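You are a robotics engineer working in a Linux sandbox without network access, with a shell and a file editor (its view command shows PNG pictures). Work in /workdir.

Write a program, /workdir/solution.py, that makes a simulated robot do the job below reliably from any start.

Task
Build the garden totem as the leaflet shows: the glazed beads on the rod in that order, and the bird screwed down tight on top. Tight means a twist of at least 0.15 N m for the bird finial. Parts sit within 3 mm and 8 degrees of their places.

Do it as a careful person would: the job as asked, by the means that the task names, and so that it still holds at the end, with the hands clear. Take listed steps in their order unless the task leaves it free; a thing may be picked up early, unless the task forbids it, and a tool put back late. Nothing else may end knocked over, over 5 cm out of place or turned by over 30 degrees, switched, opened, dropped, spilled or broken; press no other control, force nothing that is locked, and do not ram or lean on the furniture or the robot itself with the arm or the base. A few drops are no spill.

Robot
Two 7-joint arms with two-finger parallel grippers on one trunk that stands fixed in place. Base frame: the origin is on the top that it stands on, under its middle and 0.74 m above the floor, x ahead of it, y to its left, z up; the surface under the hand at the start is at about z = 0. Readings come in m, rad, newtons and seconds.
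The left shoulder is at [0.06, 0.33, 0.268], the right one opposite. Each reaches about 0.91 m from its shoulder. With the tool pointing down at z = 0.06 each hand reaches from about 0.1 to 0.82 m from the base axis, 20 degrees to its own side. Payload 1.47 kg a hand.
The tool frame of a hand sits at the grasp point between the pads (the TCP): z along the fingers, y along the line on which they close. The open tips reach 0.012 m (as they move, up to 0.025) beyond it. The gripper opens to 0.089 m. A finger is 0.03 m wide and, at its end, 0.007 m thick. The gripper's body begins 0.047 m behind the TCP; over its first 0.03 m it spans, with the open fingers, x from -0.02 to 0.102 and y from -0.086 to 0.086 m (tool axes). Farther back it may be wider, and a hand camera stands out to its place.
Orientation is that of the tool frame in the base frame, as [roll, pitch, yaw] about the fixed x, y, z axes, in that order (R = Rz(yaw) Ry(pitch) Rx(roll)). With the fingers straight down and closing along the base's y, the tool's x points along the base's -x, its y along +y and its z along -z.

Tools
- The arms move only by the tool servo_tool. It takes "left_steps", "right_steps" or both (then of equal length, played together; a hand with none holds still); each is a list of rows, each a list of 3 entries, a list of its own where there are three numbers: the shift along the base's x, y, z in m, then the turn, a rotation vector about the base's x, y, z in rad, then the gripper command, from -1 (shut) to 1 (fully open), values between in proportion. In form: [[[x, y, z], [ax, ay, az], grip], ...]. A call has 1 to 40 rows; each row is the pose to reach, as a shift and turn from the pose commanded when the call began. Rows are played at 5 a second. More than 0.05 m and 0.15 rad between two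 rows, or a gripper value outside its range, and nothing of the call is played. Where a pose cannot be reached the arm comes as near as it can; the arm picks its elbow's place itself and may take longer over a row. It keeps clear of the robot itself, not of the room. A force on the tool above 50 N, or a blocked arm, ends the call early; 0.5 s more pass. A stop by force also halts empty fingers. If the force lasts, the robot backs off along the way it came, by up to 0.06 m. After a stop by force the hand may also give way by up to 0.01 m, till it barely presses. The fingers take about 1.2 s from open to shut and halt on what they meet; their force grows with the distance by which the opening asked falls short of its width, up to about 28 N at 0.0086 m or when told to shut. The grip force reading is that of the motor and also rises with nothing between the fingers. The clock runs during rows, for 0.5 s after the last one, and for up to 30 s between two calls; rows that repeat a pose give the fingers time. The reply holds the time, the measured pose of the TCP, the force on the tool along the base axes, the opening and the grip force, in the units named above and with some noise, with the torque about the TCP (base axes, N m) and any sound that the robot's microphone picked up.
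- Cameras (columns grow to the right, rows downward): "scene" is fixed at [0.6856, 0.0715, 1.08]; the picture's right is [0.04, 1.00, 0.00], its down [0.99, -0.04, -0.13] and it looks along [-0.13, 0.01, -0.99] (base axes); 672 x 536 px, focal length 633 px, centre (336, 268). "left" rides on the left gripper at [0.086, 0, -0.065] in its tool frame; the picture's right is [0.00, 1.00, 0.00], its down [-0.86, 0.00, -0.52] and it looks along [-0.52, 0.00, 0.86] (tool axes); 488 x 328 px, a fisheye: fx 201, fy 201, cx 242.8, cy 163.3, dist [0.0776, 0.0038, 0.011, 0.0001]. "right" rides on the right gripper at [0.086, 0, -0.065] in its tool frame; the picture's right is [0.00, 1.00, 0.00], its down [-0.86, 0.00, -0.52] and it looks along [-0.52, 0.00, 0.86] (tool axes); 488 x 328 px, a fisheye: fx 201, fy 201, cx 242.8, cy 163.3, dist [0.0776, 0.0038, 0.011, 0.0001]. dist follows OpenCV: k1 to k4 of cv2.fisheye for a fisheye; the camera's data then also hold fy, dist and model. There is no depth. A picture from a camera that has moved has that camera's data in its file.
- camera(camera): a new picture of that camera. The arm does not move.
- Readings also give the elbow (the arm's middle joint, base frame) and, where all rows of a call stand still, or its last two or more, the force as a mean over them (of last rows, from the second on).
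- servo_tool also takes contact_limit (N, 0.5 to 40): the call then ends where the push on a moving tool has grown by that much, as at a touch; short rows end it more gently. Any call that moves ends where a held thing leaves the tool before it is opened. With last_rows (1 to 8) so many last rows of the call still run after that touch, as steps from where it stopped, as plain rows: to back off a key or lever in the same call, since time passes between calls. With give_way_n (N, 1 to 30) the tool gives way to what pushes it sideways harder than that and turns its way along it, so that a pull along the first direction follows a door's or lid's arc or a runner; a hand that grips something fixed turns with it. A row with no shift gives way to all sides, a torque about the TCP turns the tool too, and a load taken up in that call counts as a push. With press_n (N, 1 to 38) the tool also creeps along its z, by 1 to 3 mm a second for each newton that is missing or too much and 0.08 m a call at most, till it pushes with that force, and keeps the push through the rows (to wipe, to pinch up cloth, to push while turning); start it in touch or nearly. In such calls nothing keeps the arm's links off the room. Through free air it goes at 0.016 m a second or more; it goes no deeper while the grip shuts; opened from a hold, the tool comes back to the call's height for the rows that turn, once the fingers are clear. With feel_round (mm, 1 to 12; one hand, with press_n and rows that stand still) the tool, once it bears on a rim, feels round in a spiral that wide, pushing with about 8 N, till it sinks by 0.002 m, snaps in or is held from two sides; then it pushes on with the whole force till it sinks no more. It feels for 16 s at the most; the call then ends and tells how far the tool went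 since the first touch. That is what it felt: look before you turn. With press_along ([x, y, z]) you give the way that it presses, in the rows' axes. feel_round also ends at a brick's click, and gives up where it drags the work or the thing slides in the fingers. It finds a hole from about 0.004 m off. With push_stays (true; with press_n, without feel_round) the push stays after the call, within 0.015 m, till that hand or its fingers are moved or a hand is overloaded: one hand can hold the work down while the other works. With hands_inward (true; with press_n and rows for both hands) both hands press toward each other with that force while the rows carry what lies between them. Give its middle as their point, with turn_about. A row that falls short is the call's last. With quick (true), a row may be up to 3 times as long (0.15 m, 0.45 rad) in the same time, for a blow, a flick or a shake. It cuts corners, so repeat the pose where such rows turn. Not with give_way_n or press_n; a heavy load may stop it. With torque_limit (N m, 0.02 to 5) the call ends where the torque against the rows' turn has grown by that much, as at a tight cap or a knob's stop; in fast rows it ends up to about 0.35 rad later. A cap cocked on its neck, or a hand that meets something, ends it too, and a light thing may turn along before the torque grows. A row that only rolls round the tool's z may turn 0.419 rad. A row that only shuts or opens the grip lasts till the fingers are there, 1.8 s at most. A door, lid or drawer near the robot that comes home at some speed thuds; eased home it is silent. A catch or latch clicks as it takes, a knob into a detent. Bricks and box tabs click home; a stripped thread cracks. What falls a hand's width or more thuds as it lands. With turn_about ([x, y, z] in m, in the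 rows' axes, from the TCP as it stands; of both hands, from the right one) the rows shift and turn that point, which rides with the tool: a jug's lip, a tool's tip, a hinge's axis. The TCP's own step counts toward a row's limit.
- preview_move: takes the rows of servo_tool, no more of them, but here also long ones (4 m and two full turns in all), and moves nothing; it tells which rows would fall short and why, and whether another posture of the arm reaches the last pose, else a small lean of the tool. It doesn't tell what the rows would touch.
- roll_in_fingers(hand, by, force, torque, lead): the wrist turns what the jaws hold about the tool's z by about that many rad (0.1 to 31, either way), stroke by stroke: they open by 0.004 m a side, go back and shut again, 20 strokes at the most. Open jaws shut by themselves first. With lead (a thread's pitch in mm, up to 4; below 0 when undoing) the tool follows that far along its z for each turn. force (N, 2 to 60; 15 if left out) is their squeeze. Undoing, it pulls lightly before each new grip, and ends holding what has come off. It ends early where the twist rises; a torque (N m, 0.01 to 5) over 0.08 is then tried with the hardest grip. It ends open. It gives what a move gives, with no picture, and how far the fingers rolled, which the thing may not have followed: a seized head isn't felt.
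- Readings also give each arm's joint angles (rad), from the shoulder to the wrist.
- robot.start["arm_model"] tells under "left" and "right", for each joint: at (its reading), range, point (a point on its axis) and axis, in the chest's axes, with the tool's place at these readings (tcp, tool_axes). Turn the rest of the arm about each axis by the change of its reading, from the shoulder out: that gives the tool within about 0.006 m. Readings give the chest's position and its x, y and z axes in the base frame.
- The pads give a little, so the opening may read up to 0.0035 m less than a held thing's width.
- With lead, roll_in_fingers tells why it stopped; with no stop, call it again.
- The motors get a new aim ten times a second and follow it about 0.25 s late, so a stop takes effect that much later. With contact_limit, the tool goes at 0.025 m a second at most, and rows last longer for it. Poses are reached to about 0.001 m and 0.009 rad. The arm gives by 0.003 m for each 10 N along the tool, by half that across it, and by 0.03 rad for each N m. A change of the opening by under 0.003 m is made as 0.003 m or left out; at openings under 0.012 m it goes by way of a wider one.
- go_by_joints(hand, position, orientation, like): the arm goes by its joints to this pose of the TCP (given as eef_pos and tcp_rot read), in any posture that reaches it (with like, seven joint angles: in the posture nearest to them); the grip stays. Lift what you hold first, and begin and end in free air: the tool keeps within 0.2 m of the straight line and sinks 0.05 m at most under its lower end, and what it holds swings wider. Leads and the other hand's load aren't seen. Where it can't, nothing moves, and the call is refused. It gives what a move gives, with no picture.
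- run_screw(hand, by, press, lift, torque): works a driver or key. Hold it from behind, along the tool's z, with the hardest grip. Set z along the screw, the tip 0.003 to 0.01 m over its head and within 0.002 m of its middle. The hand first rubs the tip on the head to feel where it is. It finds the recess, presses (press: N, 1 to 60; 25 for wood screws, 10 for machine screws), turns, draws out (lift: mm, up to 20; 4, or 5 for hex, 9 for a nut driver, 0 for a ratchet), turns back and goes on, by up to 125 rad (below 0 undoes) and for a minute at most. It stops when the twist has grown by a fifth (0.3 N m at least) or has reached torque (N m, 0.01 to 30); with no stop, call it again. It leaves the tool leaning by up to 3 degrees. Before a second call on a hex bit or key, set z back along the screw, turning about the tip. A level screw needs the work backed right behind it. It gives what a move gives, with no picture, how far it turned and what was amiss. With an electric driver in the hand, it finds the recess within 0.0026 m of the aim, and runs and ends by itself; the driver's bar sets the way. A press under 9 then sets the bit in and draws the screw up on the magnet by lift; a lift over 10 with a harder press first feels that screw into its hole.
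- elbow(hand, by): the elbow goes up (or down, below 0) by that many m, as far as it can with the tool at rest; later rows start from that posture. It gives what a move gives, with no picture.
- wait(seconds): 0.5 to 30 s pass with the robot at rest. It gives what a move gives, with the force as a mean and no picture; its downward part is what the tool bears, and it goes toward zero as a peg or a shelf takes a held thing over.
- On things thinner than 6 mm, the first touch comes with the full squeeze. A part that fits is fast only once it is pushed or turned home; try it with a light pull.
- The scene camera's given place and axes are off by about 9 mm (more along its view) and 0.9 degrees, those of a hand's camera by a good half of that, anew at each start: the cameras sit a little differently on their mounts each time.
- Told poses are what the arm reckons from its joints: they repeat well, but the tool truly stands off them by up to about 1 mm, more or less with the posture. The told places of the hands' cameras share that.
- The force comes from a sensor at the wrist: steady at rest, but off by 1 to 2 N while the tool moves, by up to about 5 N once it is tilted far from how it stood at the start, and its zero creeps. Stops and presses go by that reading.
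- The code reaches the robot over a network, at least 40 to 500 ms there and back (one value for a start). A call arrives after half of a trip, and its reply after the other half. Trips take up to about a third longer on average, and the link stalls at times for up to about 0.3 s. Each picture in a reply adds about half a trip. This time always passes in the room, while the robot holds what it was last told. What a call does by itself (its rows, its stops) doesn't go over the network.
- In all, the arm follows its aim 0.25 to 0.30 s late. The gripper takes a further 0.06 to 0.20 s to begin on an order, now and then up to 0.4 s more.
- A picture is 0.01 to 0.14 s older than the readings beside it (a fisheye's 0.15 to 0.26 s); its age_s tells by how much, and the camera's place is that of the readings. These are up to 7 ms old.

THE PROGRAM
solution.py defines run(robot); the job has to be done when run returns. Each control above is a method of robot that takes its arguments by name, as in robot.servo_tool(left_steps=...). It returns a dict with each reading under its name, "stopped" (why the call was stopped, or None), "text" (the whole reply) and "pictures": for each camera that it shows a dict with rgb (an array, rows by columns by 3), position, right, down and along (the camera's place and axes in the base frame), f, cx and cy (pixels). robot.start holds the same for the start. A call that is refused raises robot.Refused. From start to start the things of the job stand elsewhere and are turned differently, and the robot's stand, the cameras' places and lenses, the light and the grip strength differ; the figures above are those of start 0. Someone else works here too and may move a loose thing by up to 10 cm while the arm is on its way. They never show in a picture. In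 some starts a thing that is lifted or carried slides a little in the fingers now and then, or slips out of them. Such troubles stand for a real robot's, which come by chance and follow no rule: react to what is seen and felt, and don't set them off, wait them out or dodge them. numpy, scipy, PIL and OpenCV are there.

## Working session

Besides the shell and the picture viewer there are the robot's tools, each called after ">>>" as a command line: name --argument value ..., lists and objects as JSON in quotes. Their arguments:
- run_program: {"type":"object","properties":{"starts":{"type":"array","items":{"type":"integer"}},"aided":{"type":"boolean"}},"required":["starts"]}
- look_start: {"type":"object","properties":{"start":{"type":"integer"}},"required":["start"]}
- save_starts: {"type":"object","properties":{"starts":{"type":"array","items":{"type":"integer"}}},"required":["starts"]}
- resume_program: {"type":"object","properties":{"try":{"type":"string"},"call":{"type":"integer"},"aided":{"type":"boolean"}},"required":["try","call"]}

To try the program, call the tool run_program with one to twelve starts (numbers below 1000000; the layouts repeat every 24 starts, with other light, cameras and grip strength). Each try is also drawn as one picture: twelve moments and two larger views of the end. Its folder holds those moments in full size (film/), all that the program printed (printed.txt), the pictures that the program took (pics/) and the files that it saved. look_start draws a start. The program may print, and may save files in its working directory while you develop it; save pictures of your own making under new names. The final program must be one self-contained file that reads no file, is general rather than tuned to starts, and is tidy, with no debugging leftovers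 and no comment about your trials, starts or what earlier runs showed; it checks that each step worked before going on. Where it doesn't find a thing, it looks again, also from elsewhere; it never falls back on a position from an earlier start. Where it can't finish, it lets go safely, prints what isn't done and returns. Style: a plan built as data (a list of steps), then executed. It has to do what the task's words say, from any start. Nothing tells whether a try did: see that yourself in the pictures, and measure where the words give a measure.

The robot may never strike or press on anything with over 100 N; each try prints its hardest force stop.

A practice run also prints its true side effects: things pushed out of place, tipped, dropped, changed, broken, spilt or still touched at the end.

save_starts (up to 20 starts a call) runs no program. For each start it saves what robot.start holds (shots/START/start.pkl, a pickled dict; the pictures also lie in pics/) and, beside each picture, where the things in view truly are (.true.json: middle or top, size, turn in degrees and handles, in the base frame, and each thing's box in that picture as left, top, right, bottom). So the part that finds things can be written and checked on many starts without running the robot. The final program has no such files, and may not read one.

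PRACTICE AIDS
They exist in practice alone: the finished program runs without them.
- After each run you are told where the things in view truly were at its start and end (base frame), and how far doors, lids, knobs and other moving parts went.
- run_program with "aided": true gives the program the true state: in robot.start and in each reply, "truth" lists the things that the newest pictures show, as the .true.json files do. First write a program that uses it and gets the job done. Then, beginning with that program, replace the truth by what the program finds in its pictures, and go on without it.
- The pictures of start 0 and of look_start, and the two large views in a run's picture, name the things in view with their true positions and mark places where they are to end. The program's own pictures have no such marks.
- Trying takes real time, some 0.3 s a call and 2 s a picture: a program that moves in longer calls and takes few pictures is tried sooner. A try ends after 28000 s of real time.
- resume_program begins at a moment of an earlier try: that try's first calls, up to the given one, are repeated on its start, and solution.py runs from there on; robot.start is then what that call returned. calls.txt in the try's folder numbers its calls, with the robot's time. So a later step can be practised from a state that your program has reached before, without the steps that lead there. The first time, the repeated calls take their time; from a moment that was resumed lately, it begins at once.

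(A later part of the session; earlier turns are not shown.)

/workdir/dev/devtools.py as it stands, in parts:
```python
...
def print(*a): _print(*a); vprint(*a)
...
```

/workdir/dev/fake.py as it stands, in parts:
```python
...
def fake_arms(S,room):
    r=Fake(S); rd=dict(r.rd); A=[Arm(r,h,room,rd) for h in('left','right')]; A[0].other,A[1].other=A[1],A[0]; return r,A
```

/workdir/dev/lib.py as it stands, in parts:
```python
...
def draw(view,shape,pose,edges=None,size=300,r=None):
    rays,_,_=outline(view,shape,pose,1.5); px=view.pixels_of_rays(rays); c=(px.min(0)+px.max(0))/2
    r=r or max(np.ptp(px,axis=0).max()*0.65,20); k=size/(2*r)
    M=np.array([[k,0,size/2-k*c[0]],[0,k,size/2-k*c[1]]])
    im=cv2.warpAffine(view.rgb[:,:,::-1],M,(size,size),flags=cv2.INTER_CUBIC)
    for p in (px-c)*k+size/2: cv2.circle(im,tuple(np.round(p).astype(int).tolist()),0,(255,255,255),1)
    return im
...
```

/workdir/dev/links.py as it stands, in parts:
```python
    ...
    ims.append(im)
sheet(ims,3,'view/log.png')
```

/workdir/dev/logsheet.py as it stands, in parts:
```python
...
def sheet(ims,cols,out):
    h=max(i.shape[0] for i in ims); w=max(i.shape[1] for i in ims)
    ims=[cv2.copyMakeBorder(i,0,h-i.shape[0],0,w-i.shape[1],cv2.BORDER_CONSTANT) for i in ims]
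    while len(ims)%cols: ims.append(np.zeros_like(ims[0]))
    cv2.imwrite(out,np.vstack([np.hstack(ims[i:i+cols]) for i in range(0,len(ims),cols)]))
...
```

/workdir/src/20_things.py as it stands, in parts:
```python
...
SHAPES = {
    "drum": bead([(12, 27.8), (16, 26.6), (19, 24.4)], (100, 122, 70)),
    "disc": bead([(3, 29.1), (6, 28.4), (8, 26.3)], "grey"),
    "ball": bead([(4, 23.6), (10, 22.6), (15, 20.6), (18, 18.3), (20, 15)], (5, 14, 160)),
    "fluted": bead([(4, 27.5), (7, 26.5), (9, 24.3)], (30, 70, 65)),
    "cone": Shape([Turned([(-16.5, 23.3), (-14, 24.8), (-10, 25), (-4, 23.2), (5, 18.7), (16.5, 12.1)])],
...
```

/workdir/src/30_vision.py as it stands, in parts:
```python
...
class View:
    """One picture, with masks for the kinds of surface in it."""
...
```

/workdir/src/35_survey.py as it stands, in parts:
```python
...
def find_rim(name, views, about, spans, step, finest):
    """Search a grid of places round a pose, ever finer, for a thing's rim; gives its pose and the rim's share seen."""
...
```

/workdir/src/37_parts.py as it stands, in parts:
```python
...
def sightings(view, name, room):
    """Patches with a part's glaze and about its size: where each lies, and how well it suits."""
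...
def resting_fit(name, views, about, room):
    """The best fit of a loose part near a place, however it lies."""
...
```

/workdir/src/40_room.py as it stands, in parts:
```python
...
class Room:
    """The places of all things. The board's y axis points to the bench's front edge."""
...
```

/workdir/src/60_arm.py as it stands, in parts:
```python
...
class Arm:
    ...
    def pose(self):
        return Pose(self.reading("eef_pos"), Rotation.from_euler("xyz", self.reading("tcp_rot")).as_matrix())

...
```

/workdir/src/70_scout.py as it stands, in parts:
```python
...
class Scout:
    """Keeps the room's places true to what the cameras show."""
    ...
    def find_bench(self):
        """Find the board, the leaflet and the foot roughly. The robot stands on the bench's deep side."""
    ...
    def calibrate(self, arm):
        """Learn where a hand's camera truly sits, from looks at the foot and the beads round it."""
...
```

>>> run_program --starts '[48,53,55,56,61,68,74,66]' --aided true

```text
start 48: the program ran to its end; ended at 134 s after 93 calls; force stops 0; side effects: none; picture: runs/013_start48/film.png
truly, at the start (base frame, m): ribbed drum bead middle [0.613, 0.242, 0.026], turned -73.0 degrees; disc bead middle [0.532, -0.253, 0.02], turned -142.0 degrees; ball bead middle [0.28, -0.08, 0.023], turned -84.0 degrees; fluted bead middle [0.492, 0.288, 0.021], turned 75.0 degrees; cone bead middle [0.61, 0.093, 0.024], turned -113.0 degrees; barrel bead middle [0.404, -0.075, 0.025], turned 92.0 degrees; bird finial middle [0.391, 0.366, 0.015], turned 44.0 degrees; lozenge bead middle [0.385, -0.205, 0.029], turned 90.0 degrees; totem foot middle [0.435, 0.04, 0.12], turned 90.0 degrees; totem ware board middle [0.455,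 0.04, 0.006], turned 90.0 degrees
truly, at the end (base frame, m): ribbed drum bead middle [0.613, 0.242, 0.026], turned -73.0 degrees; disc bead middle [0.532, -0.253, 0.02], turned -142.0 degrees; ball bead middle [0.28, -0.08, 0.023], turned -84.0 degrees; fluted bead middle [0.492, 0.288, 0.021], turned 75.0 degrees; cone bead middle [0.61, 0.093, 0.024], turned -113.0 degrees; barrel bead middle [0.404, -0.075, 0.025], turned 92.0 degrees; bird finial middle [0.391, 0.366, 0.015], turned 44.0 degrees; lozenge bead middle [0.385, -0.205, 0.029], turned 90.0 degrees; totem foot middle [0.435, 0.04, 0.12], turned 90.0 degrees; totem ware board middle [0.455, 0.04, 0.006], turned 90.0 degrees; garden totem leaflet middle [0.165, 0.035, 0.133], turned 91.0 degrees
left [ 1.5 -6.3 -4.4] [-0.14  0.47  0.66] foot [1.  0.8] cpu 2
right [1.9 4.2 1.7] [ 0.25  0.34 -0.01] foot [ 0.5 -0.3] cpu 2
{'drum': [2.0, -2.0], 'disc': [-2.0, -3.0], 'ball': [2.0, -5.0], 'fluted': [3.0, -2.0], 'cone': [-4.0, -5.0], 'barrel': [3.0, -4.0], 'lozenge': [-1.0, -2.0], 'bird': [2.0, 3.0]}

start 53: the program ran to its end; ended at 146 s after 98 calls; force stops 0; side effects: none; picture: runs/013_start53/film.png
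truly, at the start (base frame, m): ribbed drum bead middle [0.5, 0.068, 0.031], turned 127.0 degrees; disc bead middle [0.584, -0.282, 0.02], turned 110.0 degrees; ball bead middle [0.499, -0.302, 0.032], turned 2.0 degrees; fluted bead middle [0.473, 0.184, 0.021], turned -21.0 degrees; cone bead middle [0.583, -0.125, 0.029], turned -8.0 degrees; barrel bead middle [0.572, -0.403, 0.025], turned -125.0 degrees; bird finial middle [0.349, 0.073, 0.026], turned 47.0 degrees; lozenge bead middle [0.385, -0.355, 0.029], turned 90.0 degrees; totem foot middle [0.435, -0.11, 0.12], turned 90.0 degrees; totem ware board middle [0.455, -0.11, 0.006], turned 90.0 degrees; garden totem leaflet middle [0.176, -0.009, 0.133], turned 92.0 degrees
truly, at the end (base frame, m): ribbed drum bead middle [0.5, 0.068, 0.031], turned 127.0 degrees; disc bead middle [0.584, -0.282, 0.02], turned 110.0 degrees; ball bead middle [0.499, -0.302, 0.032], turned 2.0 degrees; fluted bead middle [0.473, 0.184, 0.021], turned -21.0 degrees; cone bead middle [0.583, -0.125, 0.029], turned -8.0 degrees; barrel bead middle [0.572, -0.403, 0.025], turned -125.0 degrees; bird finial middle [0.349, 0.073, 0.026], turned 47.0 degrees; lozenge bead middle [0.385, -0.355, 0.029], turned 90.0 degrees; totem ware board middle [0.455, -0.11, 0.006], turned 90.0 degrees; totem foot middle [0.435, -0.11, 0.12], turned 90.0 degrees
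left [ 0.5 -2.5 -5.9] [-0.23  0.02  0.69] foot [1.1 0.3] cpu 2
right [-3.2  1.7  1.6] [0.09 0.86 0.44] foot [ 0.9 -0.3] cpu 2
{'drum': [4.0, -3.0], 'disc': [-0.0, -1.0], 'ball': [3.0, -2.0], 'fluted': [-1.0, -4.0], 'cone': [-3.0, -0.0], 'barrel': [-0.0, 2.0], 'lozenge': [2.0, -2.0], 'bird': [1.0, 4.0]}

start 55: the program ran to its end; ended at 180 s after 96 calls; force stops 0; side effects: none; picture: runs/013_start55/film.png
truly, at the start (base frame, m): ribbed drum bead middle [0.613, 0.266, 0.026], turned -57.0 degrees; disc bead middle [0.585, -0.085, 0.02], turned -114.0 degrees; ball bead middle [0.331, -0.029, 0.032], turned 102.0 degrees; fluted bead middle [0.55, 0.061, 0.021], turned 92.0 degrees; cone bead middle [0.58, 0.385, 0.029], turned -87.0 degrees; barrel bead middle [0.524, -0.25, 0.017], turned 166.0 degrees; bird finial middle [0.394, 0.384, 0.026], turned 174.0 degrees; totem foot middle [0.435, 0.09, 0.12], turned 90.0 degrees; garden totem leaflet middle [0.187, 0.012, 0.133], turned 89.0 degrees; totem ware board middle [0.455, 0.09, 0.006], turned 90.0 degrees; lozenge bead middle [0.385, -0.155, 0.029], turned 90.0 degrees
truly, at the end (base frame, m): ribbed drum bead middle [0.613, 0.266, 0.026], turned -57.0 degrees; disc bead middle [0.585, -0.085, 0.02], turned -114.0 degrees; ball bead middle [0.39, -0.064, 0.032], turned 100.0 degrees; fluted bead middle [0.55, 0.061, 0.021], turned 92.0 degrees; cone bead middle [0.58, 0.385, 0.029], turned -87.0 degrees; barrel bead middle [0.524, -0.25, 0.017], turned 166.0 degrees; bird finial middle [0.394, 0.384, 0.026], turned 174.0 degrees; lozenge bead middle [0.385, -0.155, 0.029], turned 90.0 degrees; totem foot middle [0.435, 0.09, 0.12], turned 90.0 degrees; totem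 ware board middle [0.455, 0.09, 0.006], turned 90.0 degrees; garden totem leaflet middle [0.187, 0.012, 0.133], turned 89.0 degrees
left [-8.1 -2.  -0. ] [ 0.37 -0.02  0.42] foot [ 0.2 -0.3] cpu 2
right [ 4.2 -1.6 -6.6] [-0.31 -0.09 -0.19] foot [-0.7 -0.9] cpu 2
{'drum': [0.0, 1.0], 'disc': [5.0, -8.0], 'ball': [4.0, -4.0], 'fluted': [-0.0, 1.0], 'cone': [-4.0, -5.0], 'barrel': [-0.0, 10.0], 'lozenge': [4.0, -3.0], 'bird': [-3.0, -5.0]}

start 56: the program ran to its end; ended at 171 s after 87 calls; force stops 0; side effects: none; picture: runs/013_start56/film.png
truly, at the start (base frame, m): ribbed drum bead middle [0.773, -0.218, 0.025], turned -167.0 degrees; disc bead middle [0.324, -0.341, 0.02], turned -168.0 degrees; ball bead middle [0.544, -0.317, 0.032], turned 135.0 degrees; fluted bead middle [0.688, -0.32, 0.021], turned 135.0 degrees; cone bead middle [0.645, -0.14, 0.029], turned -168.0 degrees; barrel bead middle [0.183, -0.309, 0.025], turned 83.0 degrees; bird finial middle [0.761, -0.136, 0.02], turned -32.0 degrees; garden totem leaflet middle [0.46, 0.124, 0.133], turned -2.0 degrees; totem foot middle [0.44, -0.185, 0.12], turned 0.0 degrees; totem ware board middle [0.44, -0.205, 0.006], turned 0.0 degrees; lozenge bead middle [0.195, -0.135, 0.029], turned 0.0 degrees
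truly, at the end (base frame, m): ribbed drum bead middle [0.831, -0.292, 0.019], turned -124.0 degrees; disc bead middle [0.324, -0.341, 0.02], turned -168.0 degrees; ball bead middle [0.544, -0.317, 0.032], turned 135.0 degrees; fluted bead middle [0.688, -0.32, 0.021], turned 135.0 degrees; cone bead middle [0.645, -0.14, 0.029], turned -168.0 degrees; barrel bead middle [0.183, -0.309, 0.025], turned 83.0 degrees; bird finial middle [0.761, -0.136, 0.02], turned -32.0 degrees; totem foot middle [0.44, -0.185, 0.12], turned 0.0 degrees; totem ware board middle [0.44, -0.205, 0.006], turned 0.0 degrees; garden totem leaflet middle [0.46, 0.124, 0.133], turned -2.0 degrees
left [-4.1  2.3 11.5] [-0.28  0.01 -0.08] foot [-0.1 -1. ] cpu 2
right [-3.6  0.9 -9.3] [ 0.38  0.7  -0.07] foot [-0.2 -0.4] cpu 2
{'drum': [-1.0, -7.0], 'disc': [5.0, -0.0], 'ball': [3.0, -5.0], 'fluted': [-4.0, -3.0], 'cone': [-4.0, -4.0], 'barrel': [8.0, -0.0], 'lozenge': [10.0, -3.0], 'bird': [-3.0, -9.0]}

start 61: the program ran to its end; ended at 131 s after 94 calls; force stops 0; side effects: none; picture: runs/013_start61/film.png
truly, at the start (base frame, m): ribbed drum bead middle [0.113, 0.133, 0.019], turned -38.0 degrees; disc bead middle [0.78, 0.327, 0.017], turned -56.0 degrees; ball bead middle [0.618, 0.295, 0.032], turned -165.0 degrees; fluted bead middle [0.525, 0.341, 0.021], turned -141.0 degrees; cone bead middle [0.229, 0.15, 0.029], turned 73.0 degrees; barrel bead middle [0.5, 0.037, 0.017], turned 169.0 degrees; bird finial middle [0.397, 0.356, 0.021], turned -40.0 degrees; garden totem leaflet middle [0.448, -0.123, 0.133], turned 175.0 degrees; totem foot middle [0.46, 0.185, 0.12], turned -180.0 degrees; totem ware board middle [0.46, 0.205, 0.006], turned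 -180.0 degrees; lozenge bead middle [0.705, 0.135, 0.029], turned -180.0 degrees
truly, at the end (base frame, m): ribbed drum bead middle [0.113, 0.133, 0.019], turned -38.0 degrees; disc bead middle [0.78, 0.327, 0.017], turned -56.0 degrees; ball bead middle [0.618, 0.295, 0.032], turned -165.0 degrees; fluted bead middle [0.525, 0.341, 0.021], turned -141.0 degrees; cone bead middle [0.229, 0.15, 0.029], turned 73.0 degrees; barrel bead middle [0.5, 0.037, 0.017], turned 169.0 degrees; bird finial middle [0.397, 0.356, 0.021], turned -40.0 degrees; totem foot middle [0.46, 0.185, 0.12], turned -180.0 degrees; totem ware board middle [0.46, 0.205, 0.006], turned -180.0 degrees; garden totem leaflet middle [0.448, -0.123, 0.133], turned 175.0 degrees
left [ 2.4  0.8 -2.6] [-0.01  0.28 -0.26] foot [-0.1 -1.2] cpu 2
right [-2.6  1.2 -5.2] [ 0.13  0.43 -0.27] foot [ 0.3 -0.8] cpu 2
{'drum': [5.0, 4.0], 'disc': [-11.0, -4.0], 'ball': [2.0, -5.0], 'fluted': [-3.0, -7.0], 'cone': [3.0, -1.0], 'barrel': [-7.0, 1.0], 'lozenge': [-1.0, -4.0], 'bird': [3.0, -7.0]}

start 68: the program ran to its end; ended at 160 s after 99 calls; force stops 0; side effects: none; picture: runs/013_start68/film.png
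truly, at the start (base frame, m): ribbed drum bead middle [0.297, 0.184, 0.031], turned 29.0 degrees; disc bead middle [0.833, 0.293, 0.016], turned -27.0 degrees; ball bead middle [0.675, 0.162, 0.032], turned -95.0 degrees; fluted bead middle [0.268, 0.379, 0.021], turned -66.0 degrees; cone bead middle [0.462, 0.421, 0.022], turned 178.0 degrees; barrel bead middle [0.648, 0.361, 0.025], turned 77.0 degrees; bird finial middle [0.183, 0.13, 0.015], turned 147.0 degrees; garden totem leaflet middle [0.449, -0.058, 0.133], turned -179.0 degrees; totem foot middle [0.51, 0.235, 0.12], turned -180.0 degrees; totem ware board middle [0.51, 0.255, 0.006], turned -180.0 degrees; lozenge bead middle [0.755, 0.185, 0.029], turned -180.0 degrees
truly, at the end (base frame, m): ribbed drum bead middle [0.297, 0.184, 0.031], turned 29.0 degrees; disc bead middle [0.833, 0.293, 0.016], turned -27.0 degrees; ball bead middle [0.675, 0.162, 0.032], turned -95.0 degrees; fluted bead middle [0.268, 0.379, 0.021], turned -66.0 degrees; cone bead middle [0.462, 0.421, 0.022], turned 178.0 degrees; barrel bead middle [0.648, 0.361, 0.025], turned 77.0 degrees; bird finial middle [0.183, 0.13, 0.015], turned 147.0 degrees; garden totem leaflet middle [0.449, -0.058, 0.133], turned -179.0 degrees; totem foot middle [0.51, 0.235, 0.12], turned -180.0 degrees; totem ware board middle [0.51, 0.255, 0.006], turned -180.0 degrees
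left [-1.8  1.3  1.8] [-0.41 -0.1  -0.33] foot [ 0.5 -0.1] cpu 2
right [1.2 1.9 6.3] [-0.11  0.97  0.  ] foot [ 1.8 -0.9] cpu 2
{'drum': [-7.0, 0.0], 'disc': [-8.0, -9.0], 'ball': [6.0, -1.0], 'fluted': [9.0, -5.0], 'cone': [1.0, -7.0], 'barrel': [-1.0, -3.0], 'lozenge': [3.0, -1.0], 'bird': [8.0, -1.0]}

start 74: the program ran to its end; ended at 142 s after 94 calls; force stops 0; side effects: none; picture: runs/013_start74/film.png
truly, at the start (base frame, m): ribbed drum bead middle [0.485, 0.332, 0.031], turned 82.0 degrees; disc bead middle [0.67, 0.359, 0.016], turned 79.0 degrees; ball bead middle [0.719, 0.247, 0.032], turned 160.0 degrees; fluted bead middle [0.372, 0.22, 0.021], turned -106.0 degrees; cone bead middle [0.572, 0.316, 0.029], turned 148.0 degrees; barrel bead middle [0.895, 0.284, 0.013], turned -115.0 degrees; bird finial middle [0.212, 0.172, 0.014], turned 12.0 degrees; garden totem leaflet middle [0.567, -0.101, 0.133], turned -171.0 degrees; totem foot middle [0.56, 0.185, 0.12], turned 180.0 degrees; totem ware board middle [0.56, 0.205, 0.006], turned 180.0 degrees
truly, at the end (base frame, m): ribbed drum bead middle [0.485, 0.332, 0.031], turned 82.0 degrees; disc bead middle [0.67, 0.359, 0.016], turned 79.0 degrees; ball bead middle [0.719, 0.247, 0.032], turned 160.0 degrees; fluted bead middle [0.372, 0.22, 0.021], turned -106.0 degrees; cone bead middle [0.572, 0.316, 0.029], turned 148.0 degrees; barrel bead middle [0.895, 0.284, 0.013], turned -115.0 degrees; bird finial middle [0.212, 0.172, 0.014], turned 12.0 degrees; totem foot middle [0.56, 0.185, 0.12], turned 180.0 degrees; totem ware board middle [0.56, 0.205, 0.006], turned 180.0 degrees; garden totem leaflet middle [0.567, -0.101, 0.133], turned -171.0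 degrees
left [-0.1 -3.4 -5.7] [-0.18  0.85 -0.25] foot [0.2 0.8] cpu 1
right [ 2.4  1.7 -2.9] [-0.09  0.25  0.09] foot [1.2 1.1] cpu 2
{'drum': [3.0, -3.0], 'disc': [-13.0, -3.0], 'ball': [3.0, -3.0], 'fluted': [0.0, -2.0], 'cone': [-4.0, -6.0], 'barrel': [-19.0, -4.0], 'lozenge': [-5.0, -2.0], 'bird': [4.0, 14.0]}

start 66: the program ran to its end; ended at 185 s after 98 calls; force stops 0; side effects: none; picture: runs/013_start66/film.png
truly, at the start (base frame, m): ribbed drum bead middle [0.337, 0.246, 0.031], turned -60.0 degrees; disc bead middle [0.545, -0.197, 0.02], turned 10.0 degrees; ball bead middle [0.316, -0.076, 0.032], turned 145.0 degrees; fluted bead middle [0.591, 0.205, 0.021], turned -45.0 degrees; cone bead middle [0.576, 0.118, 0.029], turned 50.0 degrees; barrel bead middle [0.565, -0.075, 0.025], turned -145.0 degrees; bird finial middle [0.292, 0.378, 0.015], turned 153.0 degrees; lozenge bead middle [0.385, -0.155, 0.029], turned 90.0 degrees; totem foot middle [0.435, 0.09, 0.12], turned 90.0 degrees; totem ware board middle [0.455, 0.09, 0.006], turned 90.0 degrees
truly, at the end (base frame, m): ribbed drum bead middle [0.337, 0.246, 0.031], turned -60.0 degrees; disc bead middle [0.545, -0.197, 0.02], turned 10.0 degrees; ball bead middle [0.316, -0.076, 0.032], turned 145.0 degrees; fluted bead middle [0.591, 0.205, 0.021], turned -45.0 degrees; cone bead middle [0.576, 0.118, 0.029], turned 50.0 degrees; barrel bead middle [0.565, -0.075, 0.025], turned -145.0 degrees; bird finial middle [0.292, 0.378, 0.015], turned 153.0 degrees; lozenge bead middle [0.385, -0.155, 0.029], turned 90.0 degrees; totem foot middle [0.435, 0.09, 0.12], turned 90.0 degrees; totem ware board middle [0.455, 0.09, 0.006], turned 90.0 degrees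; garden totem leaflet middle [0.159, 0.038, 0.133], turned 89.0 degrees
left [ 3.9  1.6 -2.1] [-0.12 -0.17 -0.33] foot [-1.1 -0. ] cpu 2
right [-3.5 -0.8  0.7] [0.4  0.16 0.15] foot [-0.8 -0.5] cpu 2
{'drum': [-3.0, -0.0], 'disc': [-1.0, 2.0], 'ball': [-7.0, 1.0], 'fluted': [-11.0, 3.0], 'cone': [-11.0, 5.0], 'barrel': [-3.0, 3.0], 'lozenge': [-8.0, 6.0], 'bird': [-2.0, -27.0]}
```

```bash
cd /workdir
cat > dev/replay.py <<'EOF'
def replay(run):
    "room and calibrated cameras from a run's logged pictures"
    log,T,calls,S=pickle.load(open(f'/workdir/runs/{run}/log.pkl','rb'))
    S=dict(S,pictures={e[1]:e[2] for e in log[:3]}); room=Room(); r,A=fake_arms(S,room); sc=Scout(r,room,A); sc.find_bench()
    cams={a.name:a.camera for a in A}; cams['scene']=sc.scene; cal=[]
    for a in A:
        vs=[View(e[2],a.camera) for e in log if e[0]=='cal' and e[1]==a.name]; it=iter(vs); sc.look=lambda *k:next(it); sc.calibrate(a); cal+=vs
    del sc.look
    return log,room,cams,cal,sc
EOF
cat > dev/t_parts.py <<'EOF'
for f in('lib','fake','replay'): exec(open(f'/workdir/dev/{f}.py').read())
def err(P,t,off=0,mod=360): return np.r_[(P.p[:2]-t['centre'][:2])*1e3,(np.degrees(np.arctan2(P.R[1,0],P.R[0,0]))-t['yaw']-off+mod/2)%mod-mod/2].round(1)
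ims=[]
for run in sys.argv[1:]:
    log,room,cams,cal,sc=replay(run); T=log[-1][4]
    room.board,sb=find_rim('board',cal,room.board,(.04,.02,.04),.01,.004)
    room.leaflet,sl=find_rim('leaflet',cal,room.leaflet,(.04,.03,.06),.012,.005)
    print(run,'board',err(room.board,T['board'],0,180),round(sb,1),'leaflet',err(room.leaflet,T['leaflet'],180) if 'leaflet' in T else '',round(sl,1))
    for n in SHAPES:
        E=[e for e in log if e[0]==n]
        if not E: continue
        vs=[View(e[2],cams[e[1]]) for e in E]; t=E[-1][4][n]; t0=time.time()
        f=resting_fit(n,vs,room.loose[n].p,room)
        print('   %-7s'%n,((f.pose.p-t['centre'])*1e3).round(1),'tilt',t['tilt'],round(np.degrees(f.pose.tilt),1),'q %.2f'%f.quality,[len(sightings(v,n,room)) for v in vs],'%.1fs'%(time.time()-t0))
        ims+=[draw(v,f.shape,f.pose,size=130) for v in vs]
sheet(ims,14,'view/log.png')
EOF
python3 dev/t_parts.py $(cd runs; ls -d 013*)
```

```text
013_start48 board [ 0.9  0.6 -0.4] 4.7 leaflet [ 0.1  0.3 -0.2] 2.6
   drum    [0.9 1.1 1. ] tilt 19 18.6 q 0.79 [1, 1] 0.4s
   disc    [ 0.3  0.3 -0.1] tilt 0 0.0 q 0.77 [1, 3] 0.5s
   ball    [1.  0.2 1.3] tilt 97 92.6 q 0.74 [1, 1] 0.2s
   fluted  [0.6 0.3 0.5] tilt 0 0.0 q 0.62 [1, 1] 0.2s
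   cone    [1.4 1.  0.8] tilt 21 23.1 q 0.82 [1, 1] 0.3s
   barrel  [0.  0.1 0.7] tilt 0 0.0 q 0.90 [1, 1] 0.2s
   bird    [0.5 0.2 0.9] tilt 91 90.9 q 0.87 [1, 1] 0.8s
013_start53 board [1.2 1.  0.1] 4.2 leaflet [ 1.1 -1.  -0.1] 2.8
   drum    [ 1.  -0.1  1.2] tilt 0 0.0 q 0.89 [1, 1] 0.2s
   disc    [ 0.7 -0.3  1.4] tilt 0 0.0 q 0.63 [1, 2] 0.2s
   ball    [ 0.3 -0.3  1.3] tilt 0 0.0 q 0.92 [1, 1] 0.2s
   fluted  [1.2 0.  0.2] tilt 0 0.0 q 0.58 [1, 1] 0.3s
   cone    [ 0.6 -0.1  0.5] tilt 0 0.0 q 0.80 [1, 1] 0.4s
   barrel  [ 0.3 -0.1  1.3] tilt 0 0.0 q 0.90 [1, 1] 0.2s
   bird    [1.3 1.  0.3] tilt 96 96.5 q 0.77 [1, 1] 0.9s
013_start55 board [ 0.1 -0.5  0. ] 4.2 leaflet [-1.5  3.9  0.4] 2.6
   drum    [-0.7  0.4  0.6] tilt 20 19.6 q 0.80 [1, 1] 0.2s
   disc    [-0.9  0.1  0.2] tilt 0 0.0 q 0.53 [0, 1] 0.3s
   ball    [-55.1  30.7  -5. ] tilt 0 0.0 q 0.00 [1, 1] 0.2s
   fluted  [ 0.4 -0.2  0.2] tilt 0 0.0 q 0.56 [1, 1] 0.3s
   cone    [-0.2 -0.1 -0.3] tilt 0 0.0 q 0.87 [1, 1] 0.3s
   barrel  [-0.2  0.3  0.5] tilt 97 96.0 q 0.89 [1, 1] 0.2s
   bird    [-0.6 -0.5  1.5] tilt 94 94.6 q 0.83 [1, 1] 0.9s
013_start56 board [-0.4 -1.5 -0.2] 4.3 leaflet [-4.9  1.9  0.2] 2.6
   drum    [-56.8  71.8   5. ] tilt 0 16.0 q 0.43 [1, 1] 0.3s
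   disc    [-0.2 -0.6  1.4] tilt 0 1.0 q 0.68 [1, 1] 0.3s
   ball    [-0.2 -0.6  0.7] tilt 0 0.0 q 0.81 [1, 1] 0.3s
   fluted  [-0.7 -0.2  0.1] tilt 0 0.0 q 0.61 [1, 1] 0.3s
   cone    [-0.3 -0.7  0.4] tilt 0 0.0 q 0.89 [1, 1] 0.4s
   barrel  [-1.  -0.5  0.3] tilt 0 0.0 q 0.79 [1, 1] 0.2s
   bird    [-0.1  0.1  1. ] tilt 78 77.8 q 0.78 [1, 1] 0.9s
013_start61 board [-4.  -0.7  0.3] 4.0 leaflet [-18.2  -0.8   0.3] 2.4
   drum    [-1.4 -0.6  0.2] tilt 0 0.0 q 0.76 [1, 1] 0.3s
   disc    [-0.1 -2.   0.7] tilt 21 21.3 q 0.69 [1, 0] 0.3s
   ball    [-0.4 -1.5  1. ] tilt 0 0.0 q 0.81 [1, 1] 0.3s
   fluted  [-0.  -0.8  0.4] tilt 0 0.0 q 0.60 [1, 1] 0.3s
   cone    [ 0.  -0.2  0.8] tilt 0 0.0 q 0.90 [2, 1] 0.4s
   barrel  [-1.6 -1.4  1.1] tilt 97 97.0 q 0.83 [1, 1] 0.2s
   bird    [-0.6 -0.5  0.4] tilt 75 74.4 q 0.80 [0, 1] 0.9s
013_start66 board [-1.9 -1.8  0.1] 3.8 leaflet [-0.2  2.   0.1] 2.3
   drum    [-0.8 -0.4  0.9] tilt 0 0.0 q 0.74 [1, 1] 0.3s
   disc    [-0.9 -0.6  1.1] tilt 0 0.0 q 0.81 [1, 2] 0.3s
   ball    [-0.7 -0.3  0.2] tilt 0 0.0 q 0.89 [1, 1] 0.3s
   fluted  [-0.9 -0.5 -0.5] tilt 0 0.0 q 0.62 [1, 1] 0.3s
   cone    [-0.9 -0.1 -0.7] tilt 0 0.0 q 0.89 [1, 1] 0.4s
   barrel  [-1.4 -0.4  1.9] tilt 0 0.0 q 0.85 [1, 2] 0.2s
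   bird    [-0.8 -0.   0. ] tilt 93 92.5 q 0.85 [1, 1] 0.8s
013_start68 board [-2.4 -1.1  0.2] 4.2 leaflet [ 9.8 -1.2 -0.2] 2.7
   drum    [0.9 0.2 0.7] tilt 0 0.0 q 0.72 [1, 1] 0.3s
   disc    [0.5 0.3 0.3] tilt 19 18.9 q 0.79 [2, 3] 0.3s
   ball    [0.3 0.2 0.1] tilt 0 0.0 q 0.81 [1, 1] 0.3s
   fluted  [ 0.5  0.1 -0.3] tilt 0 3.4 q 0.58 [1, 1] 0.2s
   cone    [ 0.2  0.2 -0.3] tilt 16 16.2 q 0.86 [1, 1] 0.3s
   barrel  [0.2 0.1 0.6] tilt 0 0.0 q 0.90 [1, 1] 0.2s
   bird    [0.9 1.3 0.5] tilt 91 89.8 q 0.69 [1, 0] 0.8s
013_start74 board [ 0.2  0.8 -0.3] 4.2 leaflet [10.9  2.   0.1] 2.5
   drum    [-0.2  0.6  0.1] tilt 0 0.0 q 0.77 [1, 1] 0.3s
   disc    [ 0.7  0.  -0.8] tilt 18 18.4 q 0.66 [2, 0] 0.2s
   ball    [0.5 0.9 0.1] tilt 0 0.0 q 0.64 [1, 1] 0.2s
   fluted  [ 0.6  0.9 -0.8] tilt 0 0.0 q 0.59 [1, 1] 0.2s
   cone    [ 0.9  0.9 -1. ] tilt 0 0.0 q 0.69 [1, 1] 0.3s
   barrel  [ 0.1  0.1 -0. ] tilt 0 0.0 q 0.79 [1, 1] 0.2s
   bird    [0.9 1.  0.5] tilt 94 92.1 q 0.67 [1, 1] 0.9s
```

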